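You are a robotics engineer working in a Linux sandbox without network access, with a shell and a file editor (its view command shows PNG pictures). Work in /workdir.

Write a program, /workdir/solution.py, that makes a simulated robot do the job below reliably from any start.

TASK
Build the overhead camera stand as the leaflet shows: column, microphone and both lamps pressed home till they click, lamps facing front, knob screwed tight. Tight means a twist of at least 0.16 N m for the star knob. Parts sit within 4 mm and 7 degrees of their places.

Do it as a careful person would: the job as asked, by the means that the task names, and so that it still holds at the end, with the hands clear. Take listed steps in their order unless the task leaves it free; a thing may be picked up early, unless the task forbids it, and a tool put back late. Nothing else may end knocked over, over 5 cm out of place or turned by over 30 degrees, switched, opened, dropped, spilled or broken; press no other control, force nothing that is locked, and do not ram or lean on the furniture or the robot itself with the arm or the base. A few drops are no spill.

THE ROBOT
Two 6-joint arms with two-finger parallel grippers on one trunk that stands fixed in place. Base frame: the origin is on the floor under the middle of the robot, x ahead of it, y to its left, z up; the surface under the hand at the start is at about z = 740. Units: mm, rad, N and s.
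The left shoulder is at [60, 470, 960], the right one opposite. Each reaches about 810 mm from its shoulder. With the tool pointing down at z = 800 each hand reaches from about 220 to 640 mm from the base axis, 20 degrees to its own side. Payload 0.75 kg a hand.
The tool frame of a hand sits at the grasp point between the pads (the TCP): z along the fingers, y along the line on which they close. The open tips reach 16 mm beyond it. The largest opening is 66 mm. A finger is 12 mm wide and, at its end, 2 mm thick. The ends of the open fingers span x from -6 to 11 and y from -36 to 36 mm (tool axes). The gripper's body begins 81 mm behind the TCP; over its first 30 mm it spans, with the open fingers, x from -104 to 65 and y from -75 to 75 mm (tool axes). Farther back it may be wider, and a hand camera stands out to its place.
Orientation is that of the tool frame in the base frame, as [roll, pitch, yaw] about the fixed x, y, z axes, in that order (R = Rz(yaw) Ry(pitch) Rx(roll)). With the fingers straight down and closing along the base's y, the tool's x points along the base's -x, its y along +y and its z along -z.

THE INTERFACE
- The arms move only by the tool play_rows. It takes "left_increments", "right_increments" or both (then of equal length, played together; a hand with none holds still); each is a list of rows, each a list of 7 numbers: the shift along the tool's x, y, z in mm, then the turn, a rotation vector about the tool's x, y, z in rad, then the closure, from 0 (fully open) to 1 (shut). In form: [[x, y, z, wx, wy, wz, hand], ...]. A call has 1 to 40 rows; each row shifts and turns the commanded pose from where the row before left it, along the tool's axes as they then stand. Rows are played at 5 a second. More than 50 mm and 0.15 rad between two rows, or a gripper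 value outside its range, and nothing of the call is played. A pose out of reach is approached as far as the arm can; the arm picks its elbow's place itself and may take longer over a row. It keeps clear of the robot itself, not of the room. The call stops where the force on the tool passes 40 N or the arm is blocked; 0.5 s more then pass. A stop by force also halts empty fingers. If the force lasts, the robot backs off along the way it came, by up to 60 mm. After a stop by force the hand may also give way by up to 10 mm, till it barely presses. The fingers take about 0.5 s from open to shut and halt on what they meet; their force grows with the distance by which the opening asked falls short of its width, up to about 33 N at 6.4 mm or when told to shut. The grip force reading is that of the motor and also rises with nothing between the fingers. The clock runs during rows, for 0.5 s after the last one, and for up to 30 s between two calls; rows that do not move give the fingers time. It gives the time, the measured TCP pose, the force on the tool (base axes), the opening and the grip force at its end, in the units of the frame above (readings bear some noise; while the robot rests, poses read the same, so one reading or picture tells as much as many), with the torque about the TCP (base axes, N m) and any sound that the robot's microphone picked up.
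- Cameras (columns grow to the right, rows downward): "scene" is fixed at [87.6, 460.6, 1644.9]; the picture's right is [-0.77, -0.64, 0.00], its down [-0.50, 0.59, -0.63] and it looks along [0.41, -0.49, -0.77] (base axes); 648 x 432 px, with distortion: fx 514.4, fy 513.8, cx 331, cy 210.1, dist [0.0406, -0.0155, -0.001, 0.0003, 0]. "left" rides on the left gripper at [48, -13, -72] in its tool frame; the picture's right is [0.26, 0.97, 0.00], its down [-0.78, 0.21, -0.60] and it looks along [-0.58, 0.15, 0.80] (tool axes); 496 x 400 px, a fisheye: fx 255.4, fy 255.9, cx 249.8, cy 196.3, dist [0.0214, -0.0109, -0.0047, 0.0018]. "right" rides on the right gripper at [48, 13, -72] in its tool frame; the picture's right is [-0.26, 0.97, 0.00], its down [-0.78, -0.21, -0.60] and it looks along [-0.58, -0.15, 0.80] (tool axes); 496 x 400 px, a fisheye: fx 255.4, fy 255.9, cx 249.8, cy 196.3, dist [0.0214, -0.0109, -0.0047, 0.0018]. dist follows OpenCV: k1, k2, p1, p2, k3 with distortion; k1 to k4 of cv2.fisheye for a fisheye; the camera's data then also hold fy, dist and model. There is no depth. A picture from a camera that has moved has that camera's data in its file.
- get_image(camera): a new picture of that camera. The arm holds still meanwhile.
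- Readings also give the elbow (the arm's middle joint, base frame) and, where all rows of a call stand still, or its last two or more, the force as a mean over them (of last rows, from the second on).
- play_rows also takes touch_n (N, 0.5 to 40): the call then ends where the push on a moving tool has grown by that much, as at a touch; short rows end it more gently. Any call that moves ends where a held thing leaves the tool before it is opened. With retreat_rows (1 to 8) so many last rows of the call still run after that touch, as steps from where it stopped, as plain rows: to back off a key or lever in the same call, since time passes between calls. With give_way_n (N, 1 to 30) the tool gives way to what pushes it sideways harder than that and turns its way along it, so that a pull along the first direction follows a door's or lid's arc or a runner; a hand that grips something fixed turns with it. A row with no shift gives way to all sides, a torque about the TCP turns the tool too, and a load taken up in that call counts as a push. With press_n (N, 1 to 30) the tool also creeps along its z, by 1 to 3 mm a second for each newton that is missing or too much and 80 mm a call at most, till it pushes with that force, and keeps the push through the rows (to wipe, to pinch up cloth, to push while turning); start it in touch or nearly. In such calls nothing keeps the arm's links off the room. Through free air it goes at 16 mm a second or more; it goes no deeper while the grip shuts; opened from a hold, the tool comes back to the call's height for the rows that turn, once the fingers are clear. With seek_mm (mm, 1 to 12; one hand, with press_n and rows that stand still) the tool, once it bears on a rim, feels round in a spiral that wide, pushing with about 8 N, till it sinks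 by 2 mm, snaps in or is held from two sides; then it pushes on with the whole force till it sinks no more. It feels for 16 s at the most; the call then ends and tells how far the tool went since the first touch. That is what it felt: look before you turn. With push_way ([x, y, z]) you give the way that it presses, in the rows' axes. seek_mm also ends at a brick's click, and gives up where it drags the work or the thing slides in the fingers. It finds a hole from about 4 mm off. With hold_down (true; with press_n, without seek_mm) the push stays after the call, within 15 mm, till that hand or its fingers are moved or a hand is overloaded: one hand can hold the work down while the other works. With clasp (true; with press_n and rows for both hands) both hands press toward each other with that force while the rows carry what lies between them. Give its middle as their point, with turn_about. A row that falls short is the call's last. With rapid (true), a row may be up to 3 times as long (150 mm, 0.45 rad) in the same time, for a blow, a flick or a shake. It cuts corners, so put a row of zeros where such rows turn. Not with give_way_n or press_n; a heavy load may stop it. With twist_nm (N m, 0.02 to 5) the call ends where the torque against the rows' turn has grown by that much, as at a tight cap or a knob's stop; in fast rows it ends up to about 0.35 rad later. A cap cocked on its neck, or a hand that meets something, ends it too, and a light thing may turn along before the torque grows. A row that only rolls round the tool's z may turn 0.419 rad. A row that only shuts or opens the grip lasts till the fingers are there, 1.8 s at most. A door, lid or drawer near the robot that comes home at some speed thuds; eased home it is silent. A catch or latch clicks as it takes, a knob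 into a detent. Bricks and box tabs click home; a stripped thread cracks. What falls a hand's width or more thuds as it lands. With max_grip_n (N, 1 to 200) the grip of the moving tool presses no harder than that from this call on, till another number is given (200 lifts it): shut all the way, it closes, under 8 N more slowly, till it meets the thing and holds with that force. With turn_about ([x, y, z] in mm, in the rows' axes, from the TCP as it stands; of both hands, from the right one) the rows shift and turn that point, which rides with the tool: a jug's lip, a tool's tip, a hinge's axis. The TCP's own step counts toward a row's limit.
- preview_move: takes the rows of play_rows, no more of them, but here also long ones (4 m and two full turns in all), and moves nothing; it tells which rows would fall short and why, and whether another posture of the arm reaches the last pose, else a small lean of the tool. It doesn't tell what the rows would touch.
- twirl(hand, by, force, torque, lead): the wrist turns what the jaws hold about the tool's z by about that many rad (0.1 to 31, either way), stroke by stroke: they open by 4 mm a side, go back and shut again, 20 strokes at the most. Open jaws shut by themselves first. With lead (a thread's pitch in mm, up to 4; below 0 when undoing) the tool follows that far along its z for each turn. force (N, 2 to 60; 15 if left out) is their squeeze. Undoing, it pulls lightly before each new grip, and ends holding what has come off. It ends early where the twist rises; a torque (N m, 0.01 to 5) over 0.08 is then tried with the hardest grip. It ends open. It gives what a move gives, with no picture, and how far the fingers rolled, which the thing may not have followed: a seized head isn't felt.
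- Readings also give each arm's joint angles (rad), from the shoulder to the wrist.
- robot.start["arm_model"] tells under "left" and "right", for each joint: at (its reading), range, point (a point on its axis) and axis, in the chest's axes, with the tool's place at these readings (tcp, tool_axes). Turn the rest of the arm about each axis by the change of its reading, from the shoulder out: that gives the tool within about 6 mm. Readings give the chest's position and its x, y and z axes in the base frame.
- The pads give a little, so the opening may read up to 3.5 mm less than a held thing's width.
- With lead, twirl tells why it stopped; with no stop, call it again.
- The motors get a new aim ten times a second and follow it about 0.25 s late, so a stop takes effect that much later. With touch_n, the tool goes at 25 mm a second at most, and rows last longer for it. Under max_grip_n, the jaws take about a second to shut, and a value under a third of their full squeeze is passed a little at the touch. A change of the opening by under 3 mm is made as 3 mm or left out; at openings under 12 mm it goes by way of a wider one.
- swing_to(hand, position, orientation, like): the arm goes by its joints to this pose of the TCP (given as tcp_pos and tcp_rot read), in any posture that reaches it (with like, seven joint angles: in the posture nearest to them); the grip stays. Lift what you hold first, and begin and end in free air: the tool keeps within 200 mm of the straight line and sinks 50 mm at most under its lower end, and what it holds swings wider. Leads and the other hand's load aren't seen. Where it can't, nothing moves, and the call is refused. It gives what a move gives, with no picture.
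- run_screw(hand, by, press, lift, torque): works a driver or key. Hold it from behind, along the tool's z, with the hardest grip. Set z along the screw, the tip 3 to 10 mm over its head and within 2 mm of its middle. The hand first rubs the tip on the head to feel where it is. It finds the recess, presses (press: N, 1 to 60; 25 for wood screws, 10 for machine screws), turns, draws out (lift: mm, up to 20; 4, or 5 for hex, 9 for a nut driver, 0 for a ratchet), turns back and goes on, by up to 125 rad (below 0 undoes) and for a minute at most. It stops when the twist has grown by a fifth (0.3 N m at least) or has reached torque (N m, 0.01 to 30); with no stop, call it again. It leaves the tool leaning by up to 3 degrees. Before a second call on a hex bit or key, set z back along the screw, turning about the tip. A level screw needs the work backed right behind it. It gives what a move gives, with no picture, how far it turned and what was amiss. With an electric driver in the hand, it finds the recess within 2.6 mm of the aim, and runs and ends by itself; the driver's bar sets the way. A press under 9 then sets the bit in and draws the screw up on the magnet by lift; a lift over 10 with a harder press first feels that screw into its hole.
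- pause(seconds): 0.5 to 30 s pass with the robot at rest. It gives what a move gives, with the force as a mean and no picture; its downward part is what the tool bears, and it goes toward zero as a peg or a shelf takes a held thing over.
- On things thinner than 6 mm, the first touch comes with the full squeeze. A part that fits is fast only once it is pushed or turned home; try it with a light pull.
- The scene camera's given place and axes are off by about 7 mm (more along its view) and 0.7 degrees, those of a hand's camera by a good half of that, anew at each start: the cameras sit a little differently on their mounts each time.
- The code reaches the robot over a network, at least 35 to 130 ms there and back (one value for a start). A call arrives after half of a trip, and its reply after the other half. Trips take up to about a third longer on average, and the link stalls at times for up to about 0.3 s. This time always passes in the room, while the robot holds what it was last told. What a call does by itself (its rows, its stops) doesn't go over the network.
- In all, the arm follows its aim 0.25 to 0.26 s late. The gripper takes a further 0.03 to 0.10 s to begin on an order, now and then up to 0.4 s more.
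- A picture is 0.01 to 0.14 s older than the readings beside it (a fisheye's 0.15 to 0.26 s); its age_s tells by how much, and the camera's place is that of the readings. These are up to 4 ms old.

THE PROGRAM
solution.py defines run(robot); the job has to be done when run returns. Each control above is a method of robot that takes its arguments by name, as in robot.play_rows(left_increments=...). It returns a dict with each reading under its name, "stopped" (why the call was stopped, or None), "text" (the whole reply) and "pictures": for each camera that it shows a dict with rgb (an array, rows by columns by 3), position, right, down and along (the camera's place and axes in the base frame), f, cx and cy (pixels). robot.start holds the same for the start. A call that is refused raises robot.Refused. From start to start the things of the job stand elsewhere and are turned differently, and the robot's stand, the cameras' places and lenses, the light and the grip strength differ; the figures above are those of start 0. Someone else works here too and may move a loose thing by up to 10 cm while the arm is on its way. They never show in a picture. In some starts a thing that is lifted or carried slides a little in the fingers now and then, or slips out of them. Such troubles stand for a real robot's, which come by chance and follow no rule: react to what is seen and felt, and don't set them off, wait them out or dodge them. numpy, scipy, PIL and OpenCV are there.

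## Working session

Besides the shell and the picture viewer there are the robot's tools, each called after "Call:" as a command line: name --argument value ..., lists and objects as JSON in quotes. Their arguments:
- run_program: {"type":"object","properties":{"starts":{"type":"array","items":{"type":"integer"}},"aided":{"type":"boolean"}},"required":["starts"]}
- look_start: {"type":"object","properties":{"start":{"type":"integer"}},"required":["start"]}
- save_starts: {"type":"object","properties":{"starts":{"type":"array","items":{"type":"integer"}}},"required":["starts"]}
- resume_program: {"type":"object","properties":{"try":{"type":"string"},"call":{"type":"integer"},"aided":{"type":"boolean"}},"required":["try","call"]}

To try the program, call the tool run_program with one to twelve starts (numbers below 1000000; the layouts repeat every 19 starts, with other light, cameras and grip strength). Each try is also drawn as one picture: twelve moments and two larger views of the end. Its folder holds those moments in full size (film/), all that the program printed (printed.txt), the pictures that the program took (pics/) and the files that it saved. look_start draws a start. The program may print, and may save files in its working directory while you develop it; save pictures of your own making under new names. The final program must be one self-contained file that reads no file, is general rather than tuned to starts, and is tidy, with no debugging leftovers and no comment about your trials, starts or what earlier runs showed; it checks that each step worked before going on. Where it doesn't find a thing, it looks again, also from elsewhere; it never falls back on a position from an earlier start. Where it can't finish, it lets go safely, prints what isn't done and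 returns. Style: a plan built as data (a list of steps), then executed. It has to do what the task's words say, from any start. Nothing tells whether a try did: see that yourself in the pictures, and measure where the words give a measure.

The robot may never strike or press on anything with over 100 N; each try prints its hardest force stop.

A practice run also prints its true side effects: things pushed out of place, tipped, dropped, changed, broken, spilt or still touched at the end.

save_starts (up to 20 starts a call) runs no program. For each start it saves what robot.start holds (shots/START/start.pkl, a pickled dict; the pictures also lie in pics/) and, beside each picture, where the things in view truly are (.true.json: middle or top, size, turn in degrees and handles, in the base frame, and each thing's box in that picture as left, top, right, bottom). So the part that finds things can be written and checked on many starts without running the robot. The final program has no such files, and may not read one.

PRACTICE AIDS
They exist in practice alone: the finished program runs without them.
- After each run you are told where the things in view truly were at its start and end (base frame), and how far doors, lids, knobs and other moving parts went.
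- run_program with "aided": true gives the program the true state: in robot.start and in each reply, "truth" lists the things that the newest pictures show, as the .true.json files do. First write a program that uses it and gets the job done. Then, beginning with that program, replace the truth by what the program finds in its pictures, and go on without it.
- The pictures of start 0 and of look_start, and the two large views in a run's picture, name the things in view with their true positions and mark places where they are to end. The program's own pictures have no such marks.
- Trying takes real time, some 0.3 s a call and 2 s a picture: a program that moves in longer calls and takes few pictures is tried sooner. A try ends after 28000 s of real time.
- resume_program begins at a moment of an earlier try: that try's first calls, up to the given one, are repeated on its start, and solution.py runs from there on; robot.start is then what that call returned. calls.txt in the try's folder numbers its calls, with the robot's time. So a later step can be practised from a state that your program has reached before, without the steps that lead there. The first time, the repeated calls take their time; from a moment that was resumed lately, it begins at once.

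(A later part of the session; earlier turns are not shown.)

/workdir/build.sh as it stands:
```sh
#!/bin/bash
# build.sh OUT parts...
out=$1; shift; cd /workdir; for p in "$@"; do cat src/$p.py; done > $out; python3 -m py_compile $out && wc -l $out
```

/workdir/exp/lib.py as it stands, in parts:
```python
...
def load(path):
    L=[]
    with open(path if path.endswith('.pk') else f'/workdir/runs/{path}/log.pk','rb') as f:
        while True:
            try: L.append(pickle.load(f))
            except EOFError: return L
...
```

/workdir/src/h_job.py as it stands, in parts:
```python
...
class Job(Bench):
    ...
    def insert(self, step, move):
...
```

```bash
cd /workdir && cat src/h_job.py
```

```text
# ---------------------------------------------------------------- looking and handling
class Bench(Planner):
    """Both arms at work: looking, taking, setting down."""

    def __init__(self, robot):
        arms = [Arm(robot, side) for side in ('left', 'right')]
        self.boards = {arm.side: Thing(arm.side + ' board', 'board') for arm in arms}
        self.parts = {'base': Thing('base'), **{name: Thing(name, nest[0]) for name, nest in NESTS.items()}}
        super().__init__(arms, [*self.boards.values(), *self.parts.values()])
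        self.robot, self.base, self.busy = robot, self.parts['base'], list(arms)

    def travel(self, arm, goal):
        """Go to a pose by a clear way, with the other arm out of the way."""
        for other in self.busy:
            if other is not arm:
                self.park(other)
        self.busy = [arm]
        self.go(arm, goal)

    def go(self, arm, goal):
        distance, angle = apart(goal, arm.T)
        if not (arm.glide(goal) if distance < 20 and angle < 8 else arm.follow(self.way(arm, goal), rest=4)):
            raise Trouble(f'the {arm.side} arm was stopped: {arm.stopped}')

    def park(self, arm):
        self.go(arm, pose((330, 500 * arm.outward, 1030), facing(0)))

    def snap(self, arm):
        view = arm.picture()
        mask_fingers(view)
        arm.cast = view.sort_colours(arm.cast)
        self.doubt(arm, np.full(6, 0.0012))
        return view

    def look(self, arm, *watched):
        """Take a picture and learn from all that is known in it. Its fits tell of the watched things."""
        view = self.snap(arm)
        view.fits = {}
        known = [t for t in self.things if t.local is not None and (t in watched or self.near(view, t))]
        for thing in sorted(known, key=lambda t: (t is arm.load, t in watched and t is not self.base,
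                                                  t.kind != 'board', -t.shape.size)):
            if thing is arm.load:
                view.fits[thing] = self.track(view, thing, spread(0.3, 0.3, 0.5, 0.5), np.r_[4, 1, 4, .04, .17, .04])
            elif thing in watched or thing is self.base:
                view.fits[thing] = self.track(view, thing, spread(0.2, 0.05, 0.03, 0.15), spread(4, 0.5, 0.3, 4))
            else:
                self.see(view, thing, least=0.45)
        return view

    def near(self, view, thing):
        return norm(thing.middle - view.T[:3, 3]) < 260 + 1.2 * thing.shape.size

    def track(self, view, thing, *sigmas):
        """Fit a thing that may have shifted a little or, failing that, a good deal. None if it isn't seen."""
        before, best = self.snapshot(), (None, None)
        for sigma in sigmas:
            self.doubt(thing, sigma, thing.pivot)
            fit = self.see(view, thing)
            if fit and fit.good and fit.score > (best[0].score + 0.06 if best[0] else 0):
                best = fit, self.snapshot()
            self.restore(before)
            if not fit or best[0] and best[0].edges > 0.75:
                break
        self.restore(best[1] or before)
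        self.aim(view)
        return best[0]

    def look_at(self, point, distance, *watched, arms=None, unlike=()):
        arm, T = self.viewpoint(np.array(point, float), distance, arms or self.arms, unlike)
        if arm is None:
            return []
        self.travel(arm, T)
        arm.grip(WIDEST)
        return [self.look(arm, *watched)]

    def gauge_fingers(self, arm):
        """Learn how the camera sits on the hand, from the outline of the fingers."""
        for _ in range(3):
            view = arm.picture()
            shape, cover = fingers_shape(arm.width, arm.mount), self.cover(view, arm)
            fit = max((view.align(shape, arm.T, cover, seed=seed) for seed in range(5)), key=lambda f: f.edges)
            if fit.edges > 0.9:
                break
            self.go(arm, nudged(arm.T, np.r_[15, 0, 0, 0, 0, 0.25]))
        self.learn(view, arm, fit)

    def find_board(self, arm):
        board = self.boards[arm.side]
        for x, y in ((450, 270), (420, 380), (440, 160), (560, 300), (330, 280)):
            spot = np.array([x, y * arm.outward, TABLE])
            self.travel(arm, self.viewpoint(spot, 350, [arm])[1])
            if arm.cast is None:
                self.gauge_fingers(arm)
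            view = self.snap(arm)
            before = self.snapshot()
            if self.find(board, [view.silhouette()], spot[:2], 200):
                board.local = board.local @ flat(0, 0, 0, 90 * round((-90 - yaw_of(board.T)) / 90))
                self.doubt(arm, np.full(6, 0.006))
                self.doubt(board, spread(3, 0, 0, 1))
                fit = self.see(view, board)
                if fit and fit.good and fit.edges > 0.7 and fit.share > 0.6:
                    return view
                self.restore(before)
        raise Trouble(f'the {board.name} is not to be seen')

    def survey(self):
        """Find the boards, the base and the parts."""
        views = []
        for arm in self.arms:
            arm.resync()
        for arm in self.arms[::-1]:
            views.append(self.find_board(arm))
            board = self.boards[arm.side]
            if arm.side == 'right':
                self.leaflet = board.T[0, 3] + 135
            for x, y in ((110, 130), (-120, 130), (-20, -170)):
                views += self.look_at(board.T[:3, 3] + [x, y * arm.outward, 0], 330, arms=[arm])
            if self.base.local is None:
                self.find(self.base, views[-4:], (500, 0), 250)
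        for name, (_, side, nest) in NESTS.items():
            self.choose(self.parts[name], views, [self.boards[side].T @ pose(nest)], 0.4, self.boards[side])
        for name, (_, side, _) in NESTS.items():
            if self.parts[name].local is None:
                self.find(self.parts[name], views, self.boards[side].T[:2, 3], 215)
        behind = [carry(t.T, t.shape.skin)[:, 0].max() + 10 for t in self.things if t.local is not None and t.T[1, 3] < 0]
        self.leaflet = max([self.leaflet, *behind])

    def search(self, part, place):
        """Look for a part, first round a place and then all over the bench."""
        part.parent, part.local, views = None, None, []
        for _ in range(2):
            views += self.look_at([*place[:2], TABLE + BOARD], 280, unlike=[v.T for v in views])
        if self.find(part, views, place[:2], 150):
            return
        spots = [np.array([x, y]) for x in (300, 450, 600) for y in range(-520, 521, 173)]
        for spot in sorted(spots, key=lambda spot: norm(spot - place[:2])):
            views += self.look_at([*spot, TABLE], 330)
            if self.find(part, views[-4:], spot, 170):
                return
        raise Trouble(f'the {part.name} is not to be found')

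    def take(self, part, plan):
        """Grip a part as a plan says, made anew after each look at it. Gives the move that was chosen."""
        seen = False
        for _ in range(8):
            if part.local is None:
                self.search(part, np.array([450.0, 0, TABLE]))
            move = plan()
            if move is None:
                raise Trouble(f'the {part.name} cannot be gripped')
            arm, T = move.arm, move.lying @ move.hold.tool
            distance, angle = apart(backed(T, STAND_OFF), arm.T)
            if seen and distance < 14 and angle < 12:
                if self.close_on(part, move):
                    return move
                seen = False
            else:
                self.travel(arm, backed(T, STAND_OFF))
                arm.grip(WIDEST)
                seen = bool(self.look(arm, part).fits[part])
            if not seen:
                self.search(part, part.middle)
        raise Trouble(f'the {part.name} could not be taken')

    def close_on(self, part, move):
        arm, hold = move.arm, move.hold
        part.local = part.local @ inv(part.T) @ move.lying
        arm.grip(move.opening)
        arm.glide(backed(part.T @ hold.tool, 22))
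        arm.settle(backed(part.T @ hold.tool, 22), 1.2)
        if not self.look(arm, part).fits[part]:
            self.withdraw(arm, 25)
            return False
        arm.glide(part.T @ hold.tool, 6)
        arm.settle(part.T @ hold.tool, 1.0, PAD, tries=2)
        local = inv(arm.T) @ part.T
        arm.grip(0.0)
        if not -5 < arm.width - hold.width < 3:
            arm.grip(move.opening)
            self.withdraw(arm, STAND_OFF)
            return False
        if part is not self.base:
            centre, across = carry(local, hold.centre), local[:3, :3] @ hold.tool[:3, 1]
            if hold.round:
                across = unit(EY - local[1, 2] * local[:3, 2])
            R = rot(np.cross(across, EY)) @ local[:3, :3]
            part.parent, part.local, part.pivot = arm, pose(centre * [1, 0, 1] - R @ hold.centre, R), hold.centre
            self.forget(part, np.full(6, 1e-3))
            self.doubt(part, np.r_[1.2, 0.6, 1.2, np.radians([1, 2.5, 1])], part.pivot)
            arm.load = part
        return True

    def lift(self, arm, height):
        arm.glide(raised(arm.T, height), 8, free=False)
        self.check_load(arm)

    def check_load(self, arm):
        if arm.width < 5:
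            part, arm.load = arm.load, None
            self.put(part, part.T, spread(30, 30, 30, 30))
            raise Trouble(f'the {part.name} slipped out')

    def let_go(self, arm, parent=None, seat=None):
        """Open the fingers and draw back. The load is then taken to be where it was, or in a seat."""
        part, width = arm.load, arm.width
        arm.relax()
        if part:
            self.put(part, part.T if seat is None else seat, spread(1.0, 1.5, 1.0, 2.5), parent)
            arm.load, part.pivot = None, np.zeros(3)
        arm.grip(min(width + 11, WIDEST))
        self.withdraw(arm, 30)

    def withdraw(self, arm, distance):
        path = arm.straight(arm.T, backed(arm.T, distance), 8)
        arm.follow(np.clip(path, JOINT_LOW + arm.offset - 0.12, JOINT_HIGH + arm.offset + 0.1))


# ---------------------------------------------------------------- the job
# A step names its part, what carries that, and the seat there. The part first meets its carrier at `entry`
# above the seat, is clear of it at `over`, and may be let slide by `fall` where the hand can't follow.
Step = namedtuple('Step', 'part carrier seat entry over fall finish')
PLAN = [
    Step('battery', 'base', (50, -45, 16), 17, 17, 0, None),
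    Step('column', 'base', (0, 20, 16), 36, 36, 0, 'press'),
    Step('short spacer', 'column', (0, 0, 36), 110, 124, 42, None),
    Step('lamp bar', 'column', (0, 0, 58), 88, 102, 24, None),
    Step('left lamp', 'lamp bar', (-78, 0, 12), 8, 8, 0, 'press'),
    Step('right lamp', 'lamp bar', (78, 0, 12), 8, 8, 0, 'press'),
    Step('long spacer', 'column', (0, 0, 84), 62, 76, 12, None),
    Step('boom', 'column', (0, 0, 124), 22, 36, 0, None),
    Step('knob', 'column', (0, 0, 150), 10, 10, 0, 'tighten'),
    Step('counterweight', 'boom', (0, 59.5, 12), 17.5, 17.5, 0, None),
    Step('microphone', 'boom', (0, -55.3, 12), 8, 8, 0, 'press'),
    Step('camera', 'boom', (0, -113, 4), 12, 23, 0, None),
]


class Job(Bench):

    def stand_cost(self, T):
        """How badly the base would stand at a pose: the knob needs an upright hand, and the parts need room."""
        socket = carry(T, (0, 20, 0))[:2]
        far = sorted(norm(socket - arm.shoulder[:2]) for arm in self.arms)
        skin = self.base.shape.skin
        rim = carry(T, skin[(skin[:, 2] == 16) & (np.abs(skin[:, :2]) > [79, 69]).any(1)])
        room = min(shape.distance(carry(inv(U), rim)).min() for shape, U in self.bodies(self.base))
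        front = self.boards['right'].T[0, 3] - 195 - rim[:, 0].min()
        return (max(far[0] - 532, 0) / 12) ** 2 + (max(far[1] - 590, 0) / 45) ** 2 + (max(28 - room, 0) / 12) ** 2 + (
            max(front, 0) / 8) ** 2 + 50 * (room < 4)

    def site_base(self):
        """Draw the base to where both arms can work on it."""
        base = self.base
        for _ in range(6):
            here = base.T
            spots = [shifted(here, (x, y, 0)) for x in range(0, -241, -12) for y in range(-96, 97, 12)]
            costs = [self.stand_cost(T) + norm(gap(T, here)[:2] * [1, 2.5]) / 250 for T in spots]
            goal = spots[int(np.argmin(costs))]
            if self.stand_cost(here) < min(costs) + 0.4:
                return
            way = gap(goal, here)[:3]
            way *= min(1.0, 80 / norm(way))
            move = self.take(base, lambda: self.plan_drag(way))
            arm, way = move.arm, way if move.firm else way * min(1.0, 40 / norm(way))
            local, lag, start = inv(arm.T) @ base.T, arm.lag.copy(), arm.T
            arm.lag += arm.give(8 * unit(way))
            for share in (0.3, 0.6, 1.0):
                arm.glide(shifted(start, share * way), 10, rest=0)
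            arm.lag = lag
            moved = arm.T @ local
            self.put(base, flat(*moved[:2, 3], TABLE, yaw_of(moved)), spread(5, 0.3, 0.1, 4))
            self.let_go(arm)
            arm.grip(WIDEST)
            if not self.look(arm).fits.get(base):
                self.search(base, base.middle)

    def plan_drag(self, way):
        base = self.base
        ways = holds('base', base.T)
        poses = np.array([base.T @ h.tool for h in ways])
        options = []
        for arm in self.arms:
            costs = strain(arm, poses, backed(poses, STAND_OFF), pose(way) @ poses)
            for cost, hold, T in zip(costs, ways, poses):
                if np.isfinite(cost):
                    extra, opening = self.rate_pick(arm, base, base.T, hold, self.bodies(base))
                    firm = abs(T[:3, 1] @ unit(way)) > 0.7
                    cost += extra + 4 * (not firm) + 0.1 * np.abs(arm.solve(T) - arm.joints).sum()
                    options.append(SimpleNamespace(cost=cost, arm=arm, lying=base.T, hold=hold, opening=opening, firm=firm))
        return min((o for o in options if np.isfinite(o.cost)), key=lambda o: o.cost, default=None)

    def fit_part(self, step):
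        part, carrier = self.parts[step.part], self.parts[step.carrier]
        rise, falls = step.over + 12, np.arange(0, step.fall + 1, 6)

        def plan():
            seats = [carrier.T @ pose(step.seat) @ twin for twin in twins(part.kind)]
            move = self.plan_move(part, part.T, seats, rise, falls)
            if move:
                move.last = True
                return move
            move = self.plan_detour(part, seats, rise, falls)
            if move:
                move.last = False
            return move

        for _ in range(3):
            move = self.take(part, plan)
            self.lift(move.arm, LIFT)
            self.look(move.arm, part)
            if move.last:
                return self.insert(step, move)
            self.set_down(move.arm, move.seat)

    def set_down(self, arm, seat):
        part = arm.load
        self.travel(arm, raised(seat, 20) @ inv(part.local))
        self.look(arm, part)
        arm.glide(raised(seat, -1) @ inv(part.local), 5, free=False)
        self.let_go(arm)

    def insert(self, step, move):
        arm, part, carrier = move.arm, move.arm.load, self.parts[step.carrier]
        twin = min(twins(part.kind), key=lambda twin: apart(carrier.T @ twin, move.seat)[1])

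        def tool(height, aside=(0, 0)):
            return carrier.T @ pose(np.add(step.seat, (*aside, height))) @ twin @ inv(part.local)

        def miss():
            return carry(inv(carrier.T), part.T[:3, 3]) - step.seat

        self.travel(arm, tool(step.over + 12))
        self.check_load(arm)
        self.look(arm, part, carrier)
        for aside in ((0, 0), (0, 0), (1.8, 0), (-1.8, 0), (0, 1.8), (0, -1.8)):
            for _ in range(3):
                arm.glide(tool(step.entry + 4, aside), 6)
                arm.settle(tool(step.entry + 4, aside), 0.5, part.local[:3, 3])
                self.check_load(arm)
                self.look(arm, part, carrier)
                if norm(miss()[:2] - aside) < 0.7 and apart(tool(0), arm.T)[1] < 1.2:
                    break
            arm.glide(tool(max(step.entry - 12, -2), aside), 3, free=False)
            self.look(arm, part, carrier)
            if miss()[2] < step.entry - 3.5:
                break
            arm.glide(raised(arm.T, step.entry + 4 - miss()[2]), 5, free=False)
        else:
            raise Trouble(f'the {part.name} would not go in')
        if step.entry > 12:
            arm.glide(tool(move.fall or -2), 7, free=False)
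        self.let_go(arm, carrier, carrier.T @ pose(step.seat))
        arm.grip(WIDEST if self.room(arm, WIDEST, [arm.T], self.bodies()) > 4 else arm.opening)
        self.look(arm, part)
        if step.finish:
            getattr(self, step.finish)(part)

    def press(self, part):
        """Push a part home with the fingertips until it clicks."""
        top, opening = {'column': (146, 11.0), 'lamp': (36, 0.0), 'microphone': (45, 6.0)}[part.kind]
        turns = [facing(heading, lean) for heading in range(-180, 180, 10) for lean in range(0, 41, 5)]
        poses = np.array([pose(carry(part.T, top * EZ) - R @ TIP, R) for R in turns])
        arm, T = self.best_pose(poses, opening, self.arms, self.bodies(part), 25)
        hold = inv(part.T) @ T
        self.travel(arm, raised(T, 28))
        self.look(arm, part)
        arm.grip(opening)
        arm.glide(raised(part.T @ hold, 6), 6)
        arm.settle(raised(part.T @ hold, 6), 0.7, TIP)
        touch = arm.solve(part.T @ hold)
        arm.follow([touch], free=False)
        give = arm.give(-EZ)
        for force in (5, 10, 15, 20, 25, 30, 35):
            if not arm.follow([touch + give * (force - 2.5), touch + give * force], free=False) or 'click' in arm.text:
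                break
        arm.relax()
        arm.glide(raised(arm.T, 28), 8, free=False)
        arm.grip(WIDEST if self.room(arm, WIDEST, [arm.T], self.bodies()) > 4 else 30.0)
        self.look(arm, part)

    def tighten(self, knob):
        """Screw the knob down with an upright hand."""
        turns = [facing(heading) for heading in range(-180, 180, 15)]
        poses = np.array([pose(carry(knob.T, 27 * EZ), R) for R in turns])
        arm, T = self.best_pose(poses, 50, self.arms, self.bodies(knob), 25)
        hold = inv(knob.T) @ T
        self.travel(arm, raised(T, 25))
        arm.grip(48.0)
        self.look(arm, knob)
        arm.glide(knob.T @ hold, 6)
        arm.settle(knob.T @ hold, 0.7)
        for _ in range(3):
            arm.read(self.robot.twirl(hand=arm.side, by=31.0, force=20.0, torque=0.25, lead=1.25))
            if 'twist' in arm.text:
                break
        arm.aim = arm.q + arm.lag.mean(0)
        arm.glide(raised(arm.T, 28), 8, free=False)
        arm.resync()
        self.look(arm, knob)


def run(robot):
    job = Job(robot)
    job.survey()
    job.site_base()
    for step in PLAN:
        job.fit_part(step)
    for arm in job.arms:
        job.park(arm)
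```

```bash
cd /workdir && cat src/x_dev.py nt.sh dev.sh; ls runs
```

```text
# ---------------------------------------------------------------- development only
import pickle, time, traceback, os
np.set_printoptions(precision=1, suppress=True, linewidth=200)
ROBOT, JOB, DRAW = None, None, True


class Logged:
    def __init__(self, robot):
        self.robot, self.start, self.Refused, self.n, self.last = robot, robot.start, robot.Refused, 0, robot.start
        self.f = open('log.pk', 'wb')
        pickle.dump(('start', None, robot.start), self.f)

    def __getattr__(self, name):
        if name.startswith('__'):

        def call(**k):
            o = getattr(self.robot, name)(**k)
            self.n += 1
            self.last = dict(self.last, **o)
            pickle.dump((name, k, o), self.f)
            self.f.flush()
            extra = [l[:230] for l in o['text'].split('\n') if not l.startswith(('clock', 'left', 'right_', 'right j', 'chest', 'taken', 'truth', 'stops so'))]
            if extra:
                note('   <', name, *extra)
            return o
        return call


def note(*a):
    head = f"[{ROBOT.n} {ROBOT.last.get('clock', 0):.0f}s]" if ROBOT else ''
    with open('notes.txt', 'a') as f:
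        print(head, *[np.round(b, 2) if isinstance(b, (float, np.floating)) else b for b in a], file=f)


def six(T):
    return f'{T[:3, 3]} t{tilt_of(T):.1f} y{yaw_of(T):.1f}'


def overlay(v, bodies, zoom=1.5):
    im = (255 * (v.rgb[..., ::-1] / 255.) ** .7).astype(np.uint8)
    im = cv2.resize(im, None, fx=zoom, fy=zoom, interpolation=cv2.INTER_CUBIC)
    for i, (s, T) in enumerate(bodies):
        for u in v.marks(s, T, v.in_line(s, T, bodies[:i] + bodies[i + 1:]), 6).uv:
            cv2.circle(im, tuple(np.rint((u + .5) * zoom * 4 - 2).astype(int)), 2, (0, 255, 0), -1, cv2.LINE_AA, 2)
    return cv2.rotate(im, cv2.ROTATE_180)


def hook(cls, name, before=None, after=None):
    old = getattr(cls, name)

    def new(self, *a, **k):
        if before:
            before(self, *a, **k)
        r = old(self, *a, **k)
        if after:
            after(self, r, *a, **k)
        return r
    setattr(cls, name, new)


TRUE = {'base': 'camera stand base', 'battery': 'battery pack', 'boom': 'camera boom', 'camera': 'small camera', 'column': 'square column', 'lamp': 'little lamp', 'knob': 'star knob'}
CUR = [None]


def after_look(job, v, arm, *w):
    out = []
    for t, f in v.fits.items():
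        if f is None and t not in w:
            continue
        s = f'{t.name} ' + (f'{f.edges:.2f}*{f.agree:.2f} sh{f.share:.1f} s{f.surprise:.0f}' if f else 'NONE')
        st = CUR[0]
        if st and t.name == st.part:
            c = job.parts[st.carrier]
            rel = inv(c.T @ pose(st.seat)) @ t.T
            if norm(rel[:2, 3]) < 25:
                s += f' miss{rel[:3, 3]} t{tilt_of(rel):.1f} y{wrap(yaw_of(rel), 360 / (HABITS[t.kind][0] or 360)):.1f}'
                tr = ROBOT.last.get('truth') or []
                a = [x for x in tr if x['name'] == TRUE.get(t.kind, t.kind)]
                b = [x for x in tr if x['name'] == TRUE.get(c.kind, c.kind)]
                if a and b:
                    a = min(a, key=lambda x: norm(x['centre'] - t.middle))
                    s += f" ERR{(t.middle - c.middle - np.array(a['centre']) + b[0]['centre']) @ c.T[:3, :3]} tt{a['tilt']}/{b[0]['tilt']}"
            if t is arm.load:
                s += f' hand{carry(t.local, t.pivot)}{np.degrees(t.local[:3, 2])}'
        out.append(s)
    note('look', arm.side[0], '; '.join(out))
    if DRAW:
        cv2.imwrite(f'v{ROBOT.n:04d}.jpg', overlay(v, job.bodies()), [1, 88])


def show_move(job, m, part, *a, **k):
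    if m:
        P, S = m.lying @ m.hold.tool, getattr(m, 'seat', m.lying) @ m.hold.tool
        note('take', part.name, m.arm.side, f'cost {m.cost:.1f} w{m.hold.width} c{m.hold.centre} open{m.opening} fall{getattr(m, "fall", 0)} last{getattr(m, "last", 0)} lean {180 - tilt_of(P):.0f}/{180 - tilt_of(S):.0f} read w{m.arm.width}', six(m.lying))


def after_follow(arm, r, path, free=True, **k):
    if not free or not r:
        T = arm.chain(path[-1])[0]
        note('  contact', arm.side[0], 'short', gap(T, arm.T)[:3], 'at', arm.T[:3, 3], 'F', arm.force, 'w', arm.width)


hook(Bench, 'look', after=after_look)
hook(Bench, 'take', after=show_move)
hook(Arm, 'follow', after=after_follow)
hook(Belief, 'choose', after=lambda j, r, t, *a, **k: note('  choose', t.name, r, t.score, six(t.T) if r else ''))
hook(Bench, 'search', before=lambda j, p, *a: note('SEARCH', p.name))
hook(Bench, 'survey', after=lambda j, r: note('offsets', *[a.offset * 1000 for a in j.arms], *[gap(a.mount, a.bracket)[:3] for a in j.arms], 'leaflet', j.leaflet))
hook(Job, 'site_base', before=lambda j: note('== base', six(j.base.T)), after=lambda j, r: note('base at', six(j.base.T), j.stand_cost(j.base.T)))
hook(Job, 'fit_part', before=lambda j, s: (CUR.__setitem__(0, s), note('==', s.part, f'cpu {time.process_time():.0f}')))
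hook(Job, 'press', before=lambda j, p, *a: note('press', p.name))
hook(Job, 'tighten', before=lambda j, p, *a: note('tighten', p.name))
plain_run = run


def run(robot):
    global ROBOT
    ROBOT = Logged(robot)
    try:
        plain_run(ROBOT)
        note('END')
    except Exception as e:
        note(traceback.format_exc())
        print('FAILED', CUR[0] and CUR[0].part, repr(e)[:150])
#!/bin/bash
# nt.sh RUN FROM TO : compact notes between two patterns
sed -n "/$2/,/$3/p" /workdir/runs/$1/notes.txt | sed -E 's/base [0-9.*]+ sh[0-9.]+ s[0-9]+;? ?//; s/ sh[0-9.]+ s([0-9]+)/ s\1/g; s/\[ +/[/g; s/  +/ /g; s/ [0-9]+s\]/]/; s/ \(the readings are from.*//; s/hand(\[[^]]*\]).*/h\1/' | cut -c1-${4:-190}
#!/bin/bash
cd /workdir; ./build.sh solution.py a_geom b_shape c_arm d_view e_parts f_world g_plan h_job x_dev; mkdir -p vers; cp solution.py vers/$(printf %03d $((10#$(ls runs | tail -1 | cut -c1-3)+1))).py
002_start2
003_start0
004_start2
005_start0
006_start15
006_start2
006_start5
007_start13
008_start0
008_start10
008_start17
008_start18
008_start22
008_start26
008_start28
008_start33
008_start4
008_start8
009_start1
010_start11
010_start15
010_start17
010_start9
```

```bash
cd /workdir && ./nt.sh 010_start15 '== battery' '== lamp bar' 200 | head -120
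```

```text
[82] == battery cpu 14
[85] look r battery 0.74*0.80 s1
[92] look r battery 0.72*0.79 s1
[96] take battery right cost 0.3 w22 c[0 0 56] open38 fall0 lastTrue lean 0/1 read w21.4 [552.5 -337.4 744. ] t0.6 y-91.1
[97] contact r short [-0.1 -0.5 -0.8] at [551.2 -333.1 841.7] F [0.6 -0.4 -3.8] w 21.4
[98] look r battery 0.85*0.88 s1 h[4.1 0.1 9.1]
[100] look r battery 0.80*0.93 s1 miss[-2.3 -2.6 30.3] t0.3 y-0.8 ERR[-0.7 -0. -2.1] tt1/0 h[3.9 0. 9.2]
[106] look r battery 0.80*0.93 s1 miss[-1.6 -1.9 19.5] t0.1 y-0.3 ERR[-0.9 -0.2 -1.8] tt1/0 h[3.8 0.1 9.4]
[112] look r battery 0.80*0.94 s1 miss[-1. -1.1 21.6] t0.3 y0.0 ERR[-0.2 -1.8 -1.1] tt1/0 h[3.8 0.1 9.4]
[118] look r battery 0.79*0.94 s0 miss[-1.2 -1.3 21.2] t0.4 y0.3 ERR[-0.3 -1.9 -0.7] tt1/0 h[3.7 0.1 9.4]
[119] contact r short [0.2 -0.4 -0.4] at [301.1 -69.2 826.3] F [-0.4 0.9 0.6] w 21.4
[120] look r battery 0.90*0.92 s1 miss[-2. -1.5 6.8] t2.2 y0.9 ERR[0.3 -2.3 -0.1] tt2/0 h[5.5 0.4 8.1]
[121] contact r short [-0.2 -1.3 -4.8] at [302.4 -66.2 822.2] F [-4.8 -7. 6.1] w 21.4
[126] look r battery 0.85*0.93 s2 miss[-1.3 0.3 2.7] t0.8 y0.6 ERR[0.9 -0.2 0.6] tt0/0
[126] == column cpu 17
[129] look l column 0.69*0.55 s1
[133] look l column 0.75*0.56 s1
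[135] take column left cost 0.6 w20 c[0 0 100] open36 fall0 lastTrue lean 16/15 read w19.2 [578.4 325.9 744.4] t0.4 y-86.5
[136] contact l short [1.4 -0.7 2. ] at [577.6 326. 884.9] F [1.4 -0.4 -3.1] w 19.2
[137] look l column 0.71*0.67 s0 h[3.9 0.2 10.1]
[139] look l column 0.79*0.83 s1 miss[-0. -0.9 47.9] t0.1 y0.0 ERR[1.9 0.3 -0.9] tt0/0 h[4. 0. 9.7]
[145] look l column 0.75*0.81 s1 miss[-1. -2.3 38.1] t0.7 y0.1 ERR[1.4 0.4 -0.7] tt1/0 h[4.2 0. 9.7]
[151] look l column 0.75*0.82 s0 miss[0.4 2.1 40.9] t0.3 y-0.2 ERR[1.8 -0.5 0.1] tt1/0 h[4.1 -0. 9.7]
[157] look l column 0.80*0.82 s0 miss[1. -0.9 39.4] t0.3 y-0.1 ERR[0.8 0.2 -0.5] tt0/0 h[4.2 -0. 9.6]
[158] contact l short [-0.9 1.9 -7.3] at [371.1 -38.7 897.9] F [0.8 -0.1 11.7] w 19.2
[159] look l column 0.73*0.84 s3 miss[1.9 1. 31.6] t0.7 y0.2 ERR[2. -0.5 -0.2] tt1/0 h[4.2 -0.1 9.3]
[160] contact l short [-0.7 1.5 -4.1] at [371.3 -38.1 868.6] F [1.7 -0.5 11.2] w 19.2
[165] look l column 0.79*0.88 s1 miss[-0.1 -0.3 1.6] t0.5 y0.2 ERR[1.4 -0.6 -1.2] tt0/0
[165] press column
[168] look r column 0.75*0.65 s1 miss[-1.3 0.3 2.2] t0.2 y-0.0 ERR[-0.6 -0.4 -0.7] tt0/0
[173] contact r short [0.1 -0.9 -1.5] at [372.5 -29.6 922.3] F [0.7 0.7 2.7] w 10.6
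[174] contact r short [-2.1 -2.8 -9.9] at [373.5 -29.4 922.1] F [1.3 2. 13.1] w 10.9
[175] < play_rows heard: snap
[175] contact r short [-2.5 -4.1 -17.7] at [372.6 -29.9 921.4] F [1.2 2.4 15.4] w 10.9
[176] contact r short [-3.9 -5.9 -26.2] at [372.7 -30. 921.4] F [4.9 6.9 22.9] w 10.9
[177] contact r short [-5.4 -7.8 -34.7] at [372.7 -30.1 921.4] F [7.1 8.6 29.6] w 10.9
[178] contact r short [-7. -9.9 -43. ] at [372.8 -30.2 921.4] F [6.7 8.3 37. ] w 10.9
[179] < play_rows stopped in row 3 (right hand): the force on the tool passed its limit at 42 N
[179] contact r short [-8.2 -12.7 -51.2] at [372.4 -29.7 921.3] F [0.4 1.4 1.5] w 10.9
[181] contact r short [-1. 0.6 -9.6] at [373.4 -30.3 959.2] F [-0. -0.1 -2.4] w 10.6
[183] look r column 0.71*0.64 s2 miss[-0.5 0.1 2.3] t0.2 y0.0 ERR[-0.1 0.4 0.5] tt0/0
[183] == short spacer cpu 22
[186] look l short spacer 0.81*0.98 s1
[188] look l short spacer 0.81*0.95 s1
[192] look l short spacer 0.81*0.96 s1
[194] take short spacer left cost 3.2 w29.6 c[0 0 15] open45.6 fall30 lastTrue lean 24/23 read w28.8 [586.7 185.9 758.5] t1.0 y-86.2
[195] contact l short [0.5 -1. 6. ] at [585.6 186.8 808.4] F [-0.1 -0.2 -2.5] w 28.8
[196] look l short spacer 0.78*1.00 s1 h[2.7 -0.1 9.4]
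[198] look l column 0.73*0.56 s3; short spacer 0.79*0.98 s0 miss[-4.8 3.5 138.2] t0.6 y0.3 ERR[0.1 -0. -1.8] tt1/0 h[2.6 -0. 9.5]
[201] look l column 0.74*0.45 s1; short spacer 0.79*0.98 s0 miss[0.6 0.7 115.3] t0.2 y0.0 ERR[-0.3 0.5 -0.7] tt1/0 h[2.6 -0. 9.5]
[203] look l column 0.74*0.44 s1; short spacer 0.83*0.99 s0 miss[0.2 0.1 114.7] t0.2 y0.1 ERR[0.2 0.1 -1.3] tt1/0 h[2.5 -0. 9.5]
[204] contact l short [-1.3 0.6 -8.6] at [370. -35.4 925.5] F [-1.6 0.6 16.9] w 28.8
[205] look l column 0.81*0.39 s1; short spacer 0.81*0.99 s0 miss[-0.3 1.3 107.1] t0.8 y4.1 ERR[-1.2 1. -0.9] tt0/0 h[2.5 0. 9.6]
[206] contact l short [1. -0.5 3. ] at [368.5 -35.1 929.8] F [-0.1 -0.2 -1.8] w 28.8
[212] look l column 0.84*0.39 s1; short spacer 0.82*0.99 s0 miss[0.4 -0.5 114. ] t0.1 y0.1 ERR[-0.6 -0.6 -1.1] tt1/0 h[2.5 -0. 9.6]
[213] contact l short [-1.7 0.5 -9.7] at [370.8 -35.8 926.4] F [-4.6 2.8 16.8] w 28.8
[214] look l column 0.85*0.37 s1; short spacer 0.81*0.98 s0 miss[-0.2 1.8 108.3] t0.9 y1.9 ERR[-1. 0.6 -0.7] tt0/0 h[2.5 0. 9.6]
[215] contact l short [-0.4 -0.4 1.3] at [371.4 -35.4 931.3] F [-0.2 -0. -2.7] w 28.8
[221] look l column 0.79*0.41 s1; short spacer 0.78*0.97 s0 miss[3.6 1.1 116.6] t0.3 y-0.9 ERR[-1.1 -1.2 -1.4] tt1/0 h[2.5 0. 9.6]
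[227] look l column 0.87*0.35 s0; short spacer 0.79*0.98 s0 miss[2.1 0.7 112.9] t0.5 y0.2 ERR[-0.6 -1. -0.1] tt1/0 h[2.5 0. 9.6]
[233] look l column 0.81*0.46 s0; short spacer 0.78*0.99 s0 miss[4.1 2.4 119. ] t0.6 y-0.6 ERR[-0.4 -0.9 -1. ] tt1/0 h[2.5 0. 9.7]
[234] contact l short [-1.5 -0.5 -11.3] at [370.6 -36.4 927.8] F [-1.5 5. 12.4] w 28.8
[235] look l column 0.85*0.38 s1; short spacer 0.81*0.98 s0 miss[1.4 2. 109.9] t1.1 y-0.2 ERR[-1.4 0.2 -0.1] tt0/0 h[2.4 0. 9.6]
[236] contact l short [0.8 -0.1 -0.1] at [369.8 -36.8 932.4] F [0.1 0.4 -2.5] w 28.8
[242] look l column 0.84*0.40 s0; short spacer 0.80*0.98 s0 miss[-2.4 0.5 113.9] t0.1 y0.2 ERR[-1. -1.1 -0.1] tt1/0 h[2.5 0. 9.6]
[248] look l column 0.85*0.40 s0; short spacer 0.82*0.98 s0 miss[-1.6 0.4 113.8] t0.2 y-0.0 ERR[-1.2 -1.4 -0.2] tt1/0 h[2.5 0. 9.6]
[249] contact l short [0.2 1. -10. ] at [370.1 -34.5 926.3] F [-4.3 1.7 16.1] w 28.8
[250] look l column NONE; short spacer 0.80*0.98 s0 miss[-0.5 1. 108.2] t0.9 y-0.1 ERR[-1.4 -0.2 -0.8] tt0/0 h[2.5 0. 9.6]
[251] contact l short [1.2 0.8 -0.3] at [369.2 -35.6 932.5] F [0.4 -1.5 -2.1] w 28.8
[254] look l column 0.81*0.38 s0; short spacer 0.78*0.97 s0 miss[-0.3 2.5 113.9] t0.2 y-0.1 ERR[-0.7 -0.5 -0.1] tt1/0 h[2.5 0. 9.6]
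[260] look l column 0.82*0.41 s0; short spacer 0.78*0.97 s0 miss[2. 2.8 114.6] t0.6 y-0.5 ERR[-0.5 -0.8 -0.3] tt1/0 h[2.5 0. 9.6]
[266] look l column 0.82*0.47 s0; short spacer 0.80*0.98 s0 miss[1.4 3. 119.2] t0.6 y0.1 ERR[-1. -0.8 -0.7] tt1/0 h[2.5 0. 9.6]
[267] contact l short [-0.5 1.8 -12.2] at [371.9 -37.4 928.3] F [-2.9 2.7 16.4] w 28.8
[268] look l column 0.85*0.40 s0; short spacer 0.81*0.99 s0 miss[2.2 3.6 110.8] t1.1 y-0.0 ERR[-1.2 -0.3 -0.2] tt0/0 h[2.4 0. 9.7]
[269] contact l short [0.2 1.4 -3.4] at [371.9 -39.3 935.5] F [-0.4 1.1 -2. ] w 28.8
[275] look l column 0.88*0.36 s0; short spacer 0.79*0.98 s0 miss[-0.1 -0. 115.4] t0.2 y-0.1 ERR[-1. -1.2 -0.6] tt1/0 h[2.5 0. 9.6]
[281] look l column NONE; short spacer 0.81*0.99 s0 miss[-2.6 -4.3 113. ] t0.7 y0.5 ERR[-0.4 -1.3 -0.1] tt2/0 h[2.5 0. 9.6]
[287] look l column NONE; short spacer 0.82*0.99 s0 miss[-0.3 -2.1 110.7] t0.1 y0.0 ERR[-0.7 -1. -0.3] tt1/0 h[2.5 0. 9.6]
[288] contact l short [-1.2 0.5 -10.2] at [369.5 -35. 926.3] F [-2. 2.1 12.1] w 28.8
[289] look l column NONE; short spacer 0.82*0.98 s0 miss[0.2 0.2 108.6] t0.8 y0.1 ERR[-1. 0. -0.4] tt0/0 h[2.5 0. 9.6]
[290] contact l short [2.4 -1.9 1.3] at [367.5 -33.3 930.8] F [0.6 -1.2 -2. ] w 28.8
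[290] Traceback (most recent call last):
 File "solution.py", line 1878, in run
 plain_run(ROBOT)
 ~~~~~~~~~^^^^^^^
 File "solution.py", line 1753, in run
 job.fit_part(step)
 ~~~~~~~~~~~~^^^^^^
 File "solution.py", line 1812, in new
 r = old(self, *a, **k)
 File "solution.py", line 1658, in fit_part
 return self.insert(step, move)
 ~~~~~~~~~~~^^^^^^^^^^^^
 File "solution.py", line 1695, in insert
 raise Trouble(f'the {part.name} would not go in')
<run_path>.Trouble: the short spacer would not go in
```

```bash
cd /workdir && ./nt.sh 010_start9 '== long' '== boom' 200 | head -60; echo ------; ./nt.sh 010_start11 '== knob' 'Traceback' 200 | head -60
```

```text
[324] == long spacer cpu 39
[327] look l long spacer 0.84*0.99 s1
[331] look l long spacer 0.82*1.00 s1
[333] take long spacer left cost 1.1 w29.6 c[0 0 26] open45.6 fall0 lastTrue lean 24/24 read w28.9 [519.3 254.8 757.8] t0.7 y-81.0
[334] contact l short [-1.5 -0.9 -4.3] at [519.9 255.7 829.8] F [-0.6 0.4 -3. ] w 28.9
[335] look l long spacer 0.82*1.00 s1 h[3.2 0.2 9. ]
[337] look l column NONE; long spacer 0.82*1.00 s0 miss[-2.7 3.2 90.4] t1.6 y1.2 ERR[-28.5 21.2 -0.8] tt1/0 h[3.1 0.2 9. ]
[343] look l column 0.52*0.79 s2; long spacer 0.80*1.00 s0 miss[-3.4 -2. 70.2] t0.3 y-0.8 ERR[-34.3 19.7 -0.1] tt1/0 h[3.1 0.3 9. ]
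[349] look l column 0.45*0.80 s0; long spacer 0.81*1.00 s0 miss[-2.2 1.3 66.2] t0.3 y-0.8 ERR[-36.1 20.5 -1. ] tt1/0 h[3.1 0.3 9. ]
[355] look l column 0.46*0.76 s1; long spacer 0.81*1.00 s0 miss[-0.5 -0.8 65.1] t0.3 y0.8 ERR[-36.3 19.6 -0.1] tt1/0 h[3.1 0.3 9. ]
[356] contact l short [-0.8 0.7 1.1] at [359. -40.9 926.4] F [-0.2 -0.7 1.2] w 28.9
[357] look l column 0.56*0.71 s0; long spacer 0.81*1.00 s0 miss[-0.6 2.1 49. ] t0.2 y-0.4 ERR[-37. 21.8 -0.2] tt1/0 h[3.1 0.3 9. ]
[358] contact l short [-0.6 1. -0.3] at [357.6 -41.5 875.8] F [0.4 -1. 1.4] w 28.9
[363] look l long spacer NONE miss[-0. -0. -0.] t0.0 y0.0 ERR[94. 27.9 100. ] tt89/0
[363] == boom cpu 42
------
[407] == knob cpu 44
[409] look r knob 0.56*0.93 s1
[416] look r knob 0.60*0.93 s1
[420] take knob right cost 1.1 w33.5 c[0 0 20] open49.5 fall0 lastTrue lean 24/24 read w34.4 [409.1 -167.6 758.1] t0.5 y-89.8
[421] contact r short [0.3 0.1 2.7] at [407.9 -166. 817.7] F [-0.7 -0.8 -2.6] w 34.4
[422] look r knob 0.78*0.95 s1 h[3.8 0. 8.9]
[424] look r column NONE; knob 0.75*0.96 s0 miss[1.3 1.6 19.6] t0.1 y-0.3 ERR[0.5 -0.6 0.1] tt1/0 h[3.8 0. 8.8]
[430] look r column NONE; knob 0.71*0.95 s0 miss[0.5 0.8 13.8] t0.3 y-0.0 ERR[0.4 -0.3 0.3] tt2/0 h[3.8 0. 8.9]
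[432] look r column NONE; knob 0.71*0.95 s0 miss[0.4 0.7 14.3] t0.2 y-0.0 ERR[0.3 -0.3 0.8] tt2/0 h[3.8 0. 8.9]
[438] look r column NONE; knob 0.73*0.96 s0 miss[-0.2 0.6 17.1] t0.1 y0.2 ERR[-0.2 -0.4 0.7] tt2/0 h[3.8 0. 8.9]
[439] contact r short [-0.4 -0.7 -8.4] at [333. 80.1 944.5] F [-1.6 -3.3 9.9] w 34.4
[440] look r column NONE; knob 0.73*0.94 s0 miss[0.4 0.4 6.6] t1.9 y-0.3 ERR[-0. -0.2 1.1] tt0/0 h[3.6 0.1 8.9]
[441] contact r short [1.2 0.6 3.8] at [332. 78.6 948.2] F [1.8 2.7 -4.5] w 34.4
[447] look r column NONE; knob 0.76*0.94 s0 miss[-0.6 0.5 13.1] t0.6 y0.1 ERR[0.4 -0.2 0.6] tt2/0 h[3.6 0. 9. ]
[453] look r column NONE; knob 0.77*0.94 s0 miss[0.2 -1.2 14.9] t0.4 y0.3 ERR[-0.2 -0. 0.4] tt2/0 h[3.6 -0. 9. ]
[459] look r column NONE; knob 0.79*0.94 s0 miss[1.1 1.3 15.5] t0.3 y0.1 ERR[0.1 0.1 0.1] tt2/0 h[3.6 -0.1 9.1]
[460] contact r short [-0.1 0.3 -9.3] at [332.2 78.8 945.4] F [-0.4 -1. 10.3] w 34.4
[461] look r column NONE; knob 0.73*0.93 s1 miss[0.3 0.6 7.2] t0.9 y0.2 ERR[0.5 -0.2 0.7] tt4/0 h[3.5 0. 9.1]
[462] contact r short [-0.1 1.3 -1.1] at [332.6 76.8 953.2] F [-0.4 -0.6 -2.8] w 34.4
[468] look r column NONE; knob 0.72*0.94 s1 miss[1.6 -0.1 12.8] t0.1 y-0.4 ERR[1.1 1.1 0.3] tt0/0 h[3.6 -0. 9.2]
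[469] contact r short [-1.6 -0.7 -9.1] at [333.4 78.1 945.3] F [-2.2 -5.2 14.6] w 34.4
[470] look r column NONE; knob 0.75*0.95 s0 miss[1.1 0.8 6.7] t1.6 y-0.1 ERR[0.7 0.1 1.2] tt0/0 h[3.5 0.1 9.5]
[471] < play_rows heard: pop
[471] contact r short [-1. -1. -4.2] at [333.9 79. 956.6] F [-0.7 -1.8 -4.1] w 34.4
[477] look r column NONE; knob 0.76*0.95 s0 miss[-1.1 1. 17.3] t0.5 y0.1 ERR[3.5 2.1 1.8] tt1/1 h[3.5 -0. 9.6]
[483] look r column NONE; knob 0.76*0.95 s0 miss[-2.7 2.2 14.2] t0.3 y-0.1 ERR[3.4 1.7 1.7] tt1/1 h[3.5 -0. 9.7]
[489] look r column NONE; knob 0.77*0.96 s0 miss[-2.1 0.1 13.2] t0.1 y-0.1 ERR[3.4 2.5 1.7] tt1/1 h[3.5 -0. 9.7]
[490] contact r short [-0.4 -3.2 -12.7] at [332.6 83.3 949.3] F [0.6 1.4 13.5] w 34.4
[491] look r column NONE; knob 0.76*0.95 s0 miss[-4.6 0.5 10.3] t1.8 y0.0 ERR[2.6 2.4 0.8] tt1/2 h[3.2 -0.1 9.9]
[492] < play_rows heard: snap
[492] contact r short [-0.1 -0.5 -4.1] at [333.1 83.4 956.6] F [-1. -2.4 -2.3] w 34.4
[496] look r column NONE; knob 0.80*0.96 s0 miss[0.7 2.5 13.6] t0.2 y-0.3 ERR[4.4 3.5 0. ] tt1/0 h[3.2 -0.1 10. ]
[502] look r column NONE; knob 0.78*0.95 s0 miss[0.1 2.1 13. ] t0.6 y-0.4 ERR[3.6 4.1 -0.5] tt1/0 h[3.2 -0.2 10. ]
[503] contact r short [-0. -2.4 -11.4] at [333. 79.6 947.9] F [-0.3 -1. 11.8] w 34.4
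[504] look r column NONE; knob 0.80*0.94 s0 miss[-2. 1.9 9.1] t1.4 y-0.2 ERR[3.3 3.4 -0.4] tt1/0 h[3. -0.2 10.1]
[505] contact r short [2. -1.6 -1.7] at [331.4 80.8 954. ] F [0.2 -0.2 -2.6] w 34.4
[511] look r column NONE; knob 0.75*0.93 s1 miss[1.2 -3.4 11.7] t0.7 y-0.1 ERR[3.6 2.4 0.2] tt1/0 h[3. -0.1 9.8]
[513] look r column NONE; knob 0.80*0.93 s0 miss[0.3 -0.6 12.7] t0.3 y0.0 ERR[4.2 3.4 0.2] tt1/0 h[3. -0.2 9.8]
[519] look r column NONE; knob 0.80*0.92 s0 miss[-0.2 -1.2 19.1] t0.7 y-0.4 ERR[3.9 2.9 -0.5] tt1/0 h[3. -0.2 9.8]
[520] contact r short [-1.5 -2.2 -10.9] at [330.7 79.8 946.9] F [-0.2 -0.2 12.3] w 34.4
[521] look r column NONE; knob 0.82*0.94 s0 miss[-2.2 -0.5 8.7] t1.4 y0.0 ERR[3.4 4.1 -0.8] tt1/0 h[2.9 -0.1 9.6]
[522] contact r short [0.8 0.6 3.8] at [330.1 79.1 947.9] F [-0.3 -0.7 -2.6] w 34.4
[522] Traceback (most recent call last):
```

```bash
cd /workdir && cat exp/lib.py; sed -n 1,12p runs/010_start15/calls.txt | cut -c1-200; ./nt.sh 010_start9 '== base' '== long' 170 | grep -E '==|ERR|heard|stopped|base at' | awk 'NR%2==1 || /==/' | sed -E 's/ h\[.*//' | head -70
```

```text
import sys,pickle,json,glob,time
sys.path.insert(0,'/workdir'); from mont import mont
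def load(path):
    L=[]
    with open(path if path.endswith('.pk') else f'/workdir/runs/{path}/log.pk','rb') as f:
        while True:
            try: L.append(pickle.load(f))
            except EOFError: return L
def src(*names):
    return '\n'.join(open(f'/workdir/src/{n}.py').read() for n in names)
1 0.9 s swing_to
2 1.8 s swing_to
3 7.2 s play_rows
4 10.1 s play_rows
5 10.2 s get_image
6 10.5 s get_image
7 14.2 s play_rows
8 14.3 s get_image
9 18.8 s play_rows
10 19.0 s get_image
11 22.9 s play_rows
12 23.0 s get_image
[22] == base [441.5 -30.2 739.9] t0.1 y-105.7
[57] == battery cpu 12
[77] look r battery 0.83*0.93 s0 miss[2.2 -1.1 21.9] t0.4 y0.2 ERR[1. -2.5 0.8] tt3/0
[89] look r battery 0.83*0.93 s1 miss[1. 0.1 21.7] t0.3 y-0.0 ERR[1.6 -2.8 1.6] tt3/0
[97] look r battery 0.86*0.94 s2 miss[-1. -0.3 2.6] t1.1 y1.3 ERR[0.9 -0.8 0.4] tt0/0
[97] == column cpu 15
[111] look l column 0.66*0.69 s1 miss[-1.8 -3.1 39.7] t1.1 y0.1 ERR[0.3 0.3 -2.2] tt2/0
[123] look l column 0.65*0.66 s0 miss[-0.6 -0.1 40.5] t0.2 y-0.2 ERR[-0.1 0.2 -2.3] tt3/0
[131] look l column 0.77*0.80 s1 miss[-0. 0.4 0.8] t0.9 y0.1 ERR[-0.4 1. -2. ] tt0/0
[144] < play_rows heard: snap
[151] look r column 0.64*0.58 s2 miss[0.5 -0.7 1.3] t0.6 y-0.2 ERR[0.4 -1.4 -0.5] tt0/0
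[151] == short spacer cpu 19
[166] look l column 0.76*0.55 s1; short spacer 0.81*0.93 s0 miss[-2.2 -0.2 137. ] t4.1 y0.7 ERR[-0.5 0.7 -0. ] tt1/0
[170] look l column 0.67*0.47 s1; short spacer 0.79*0.90 s0 miss[0.1 0.1 102.4] t0.1 y-0.1 ERR[-1.2 0.5 0.4] tt5/0
[176] == lamp bar cpu 25
[196] look l column NONE; lamp bar 0.73*0.91 s0 miss[-1.6 -1.4 91.1] t0.4 y0.0 ERR[-1.1 0.4 -0.9] tt1/0
[208] look l column NONE; lamp bar 0.73*0.91 s0 miss[-0.3 -2.1 91.4] t0.5 y-0.4 ERR[-1.1 0.4 -0.7] tt1/0
[216] look l lamp bar 0.81*0.92 s2 miss[0.1 -0.2 -2.4] t0.6 y-0.2 ERR[-0.1 0.7 -0.4] tt0/0
[216] == left lamp cpu 29
[227] look l lamp bar 0.76*0.88 s1; left lamp 0.91*0.98 s0 miss[-1.4 -2. 18.9] t0.5 y0.5 ERR[0.1 -0.7 0. ] tt1/0
[239] look l lamp bar 0.77*0.85 s1; left lamp 0.88*0.98 s0 miss[0.5 -1.7 12. ] t0.3 y0.5 ERR[-0.1 -0.6 0. ] tt1/0
[243] look l lamp bar 0.73*0.84 s1; left lamp 0.90*0.98 s0 miss[-0.3 0.5 0.9] t0.2 y0.2 ERR[-0.4 -0.1 0.9] tt1/1
[250] look l left lamp 0.89*0.95 s1 miss[-0.1 0.5 -0.1] t1.0 y0.8 ERR[-0.4 0.4 -0.2] tt1/1
[261] < play_rows stopped in row 2 (left hand): the force on the tool passed its limit at 40 N
[265] == right lamp cpu 33
[286] look l lamp bar 0.72*0.90 s2; right lamp 0.85*0.97 s0 miss[-0.3 -0.9 8.1] t0.8 y0.5 ERR[0. 0.6 -1.1] tt0/2
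[298] look l lamp bar 0.74*0.97 s2; right lamp 0.89*0.97 s0 miss[-1. 1.4 13.8] t0.2 y0.5 ERR[-0.6 0.5 -1.1] tt1/2
[305] look l right lamp 0.85*0.96 s1 miss[0. 1. 1.2] t0.5 y0.7 ERR[-0.3 0.3 -0.2] tt0/0
[324] look r right lamp NONE miss[0. 1. 1.2] t0.5 y0.7 ERR[3.2 -21.5 0. ] tt0/0
[324] == long spacer cpu 39
```

```bash
cd /workdir && cat > exp/t10.py <<'E'
import sys; sys.path.insert(0,'exp')
import pickle, numpy as np
def recs(run):
    f=open(f'runs/{run}/log.pk','rb')
    while True:
        try: yield pickle.load(f)
        except EOFError: return
for i,(n,k,o) in enumerate(recs('010_start15')):
    if i in (203,205,214,289):
        print(i,n)
        for t in o['truth']:
            if t['name'] in ('short spacer','square column','camera stand base'): print({a:b for a,b in t.items() if a not in('box',)})
    if i==204: print(o['text'][:1500].split('truth')[0])
E
python3 exp/t10.py
```

```text
203 get_image
{'name': 'camera stand base', 'centre': [350.0, -32.0, 766.0], 'size': [160.0, 140.0, 52.0], 'yaw': -100.0, 'tilt': 0, 'foot_top_z': [740.0, 792.0]}
{'name': 'short spacer', 'centre': [368.0, -35.0, 921.0], 'size': [30.0, 30.0, 22.0], 'yaw': -100.0, 'tilt': 1, 'foot_top_z': [910.0, 932.0]}
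{'name': 'square column', 'centre': [369.0, -35.0, 838.0], 'size': [20.0, 20.0, 160.0], 'yaw': 170.0, 'tilt': 0, 'foot_top_z': [758.0, 918.0]}
clock: 355.2
left_tcp_pos: [368.2, -37.5, 924.9]
left_tcp_rot: [3.142, 0.426, 2.99]
left_wrist_force: [-1.3, 0.0, 16.5]
left_mean force: [-1.61, 0.63, 16.85]
left_ft_torque: [0.4, 0.26, 0.04]
left_grip_width: 28.8
left_grip_force: 33.2
left_joint angles: [1.141, 0.742, 0.0, 0.944, -0.374, 1.236, 1.073]
left_elbow: [163.1, 246.0, 1141.1]
right_tcp_pos: [321.5, -504.2, 1037.7]
right_tcp_rot: [3.138, 0.023, -3.074]
right_wrist_force: [0.4, -0.8, -0.3]
right_mean force: [0.54, -0.05, -0.11]
right_ft_torque: [-0.01, 0.0, 0.01]
right_grip_width: 65.9
right_grip_force: 0.2
right_joint angles: [-0.138, -0.325, 0.0, 1.981, 0.009, 1.464, -0.206]
right_elbow: [21.0, -465.0, 1263.0]
left joints allow a turn about the tool's z of: [4.014, -1.92]
chest position: [-0.4, 0.2, 960.0]
chest axes: [[1.0, 0.0, 0.0003], [0.0, 1.0, -0.0002], [-0.0003, 0.0002, 1.0]]
stops so far: 1, the hardest at 42 N
205 get_image
{'name': 'camera stand base', 'centre': [350.0, -32.0, 766.0], 'size': [160.0, 140.0, 52.0], 'yaw': -100.0, 'tilt': 0, 'foot_top_z': [740.0, 792.0]}
{'name': 'short spacer', 'centre': [369.0, -36.0, 913.0], 'size': [30.0, 30.0, 22.0], 'yaw': -100.0, 'tilt': 0, 'foot_top_z': [902.0, 924.0]}
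{'name': 'square column', 'centre': [370.0, -35.0, 838.0], 'size': [20.0, 20.0, 160.0], 'yaw': 170.0, 'tilt': 0, 'foot_top_z': [758.0, 918.0]}
214 get_image
{'name': 'camera stand base', 'centre': [350.0, -32.0, 766.0], 'size': [160.0, 140.0, 52.0], 'yaw': -100.0, 'tilt': 0, 'foot_top_z': [740.0, 792.0]}
{'name': 'short spacer', 'centre': [370.0, -36.0, 914.0], 'size': [30.0, 30.0, 22.0], 'yaw': -104.0, 'tilt': 0, 'foot_top_z': [903.0, 925.0]}
{'name': 'square column', 'centre': [370.0, -35.0, 838.0], 'size': [20.0, 20.0, 160.0], 'yaw': 170.0, 'tilt': 0, 'foot_top_z': [758.0, 918.0]}
289 get_image
{'name': 'camera stand base', 'centre': [350.0, -32.0, 766.0], 'size': [160.0, 140.0, 52.0], 'yaw': -100.0, 'tilt': 0, 'foot_top_z': [740.0, 792.0]}
{'name': 'short spacer', 'centre': [369.0, -36.0, 914.0], 'size': [30.0, 30.0, 22.0], 'yaw': -104.0, 'tilt': 0, 'foot_top_z': [903.0, 925.0]}
{'name': 'square column', 'centre': [370.0, -35.0, 838.0], 'size': [20.0, 20.0, 160.0], 'yaw': 170.0, 'tilt': 0, 'foot_top_z': [758.0, 918.0]}
```

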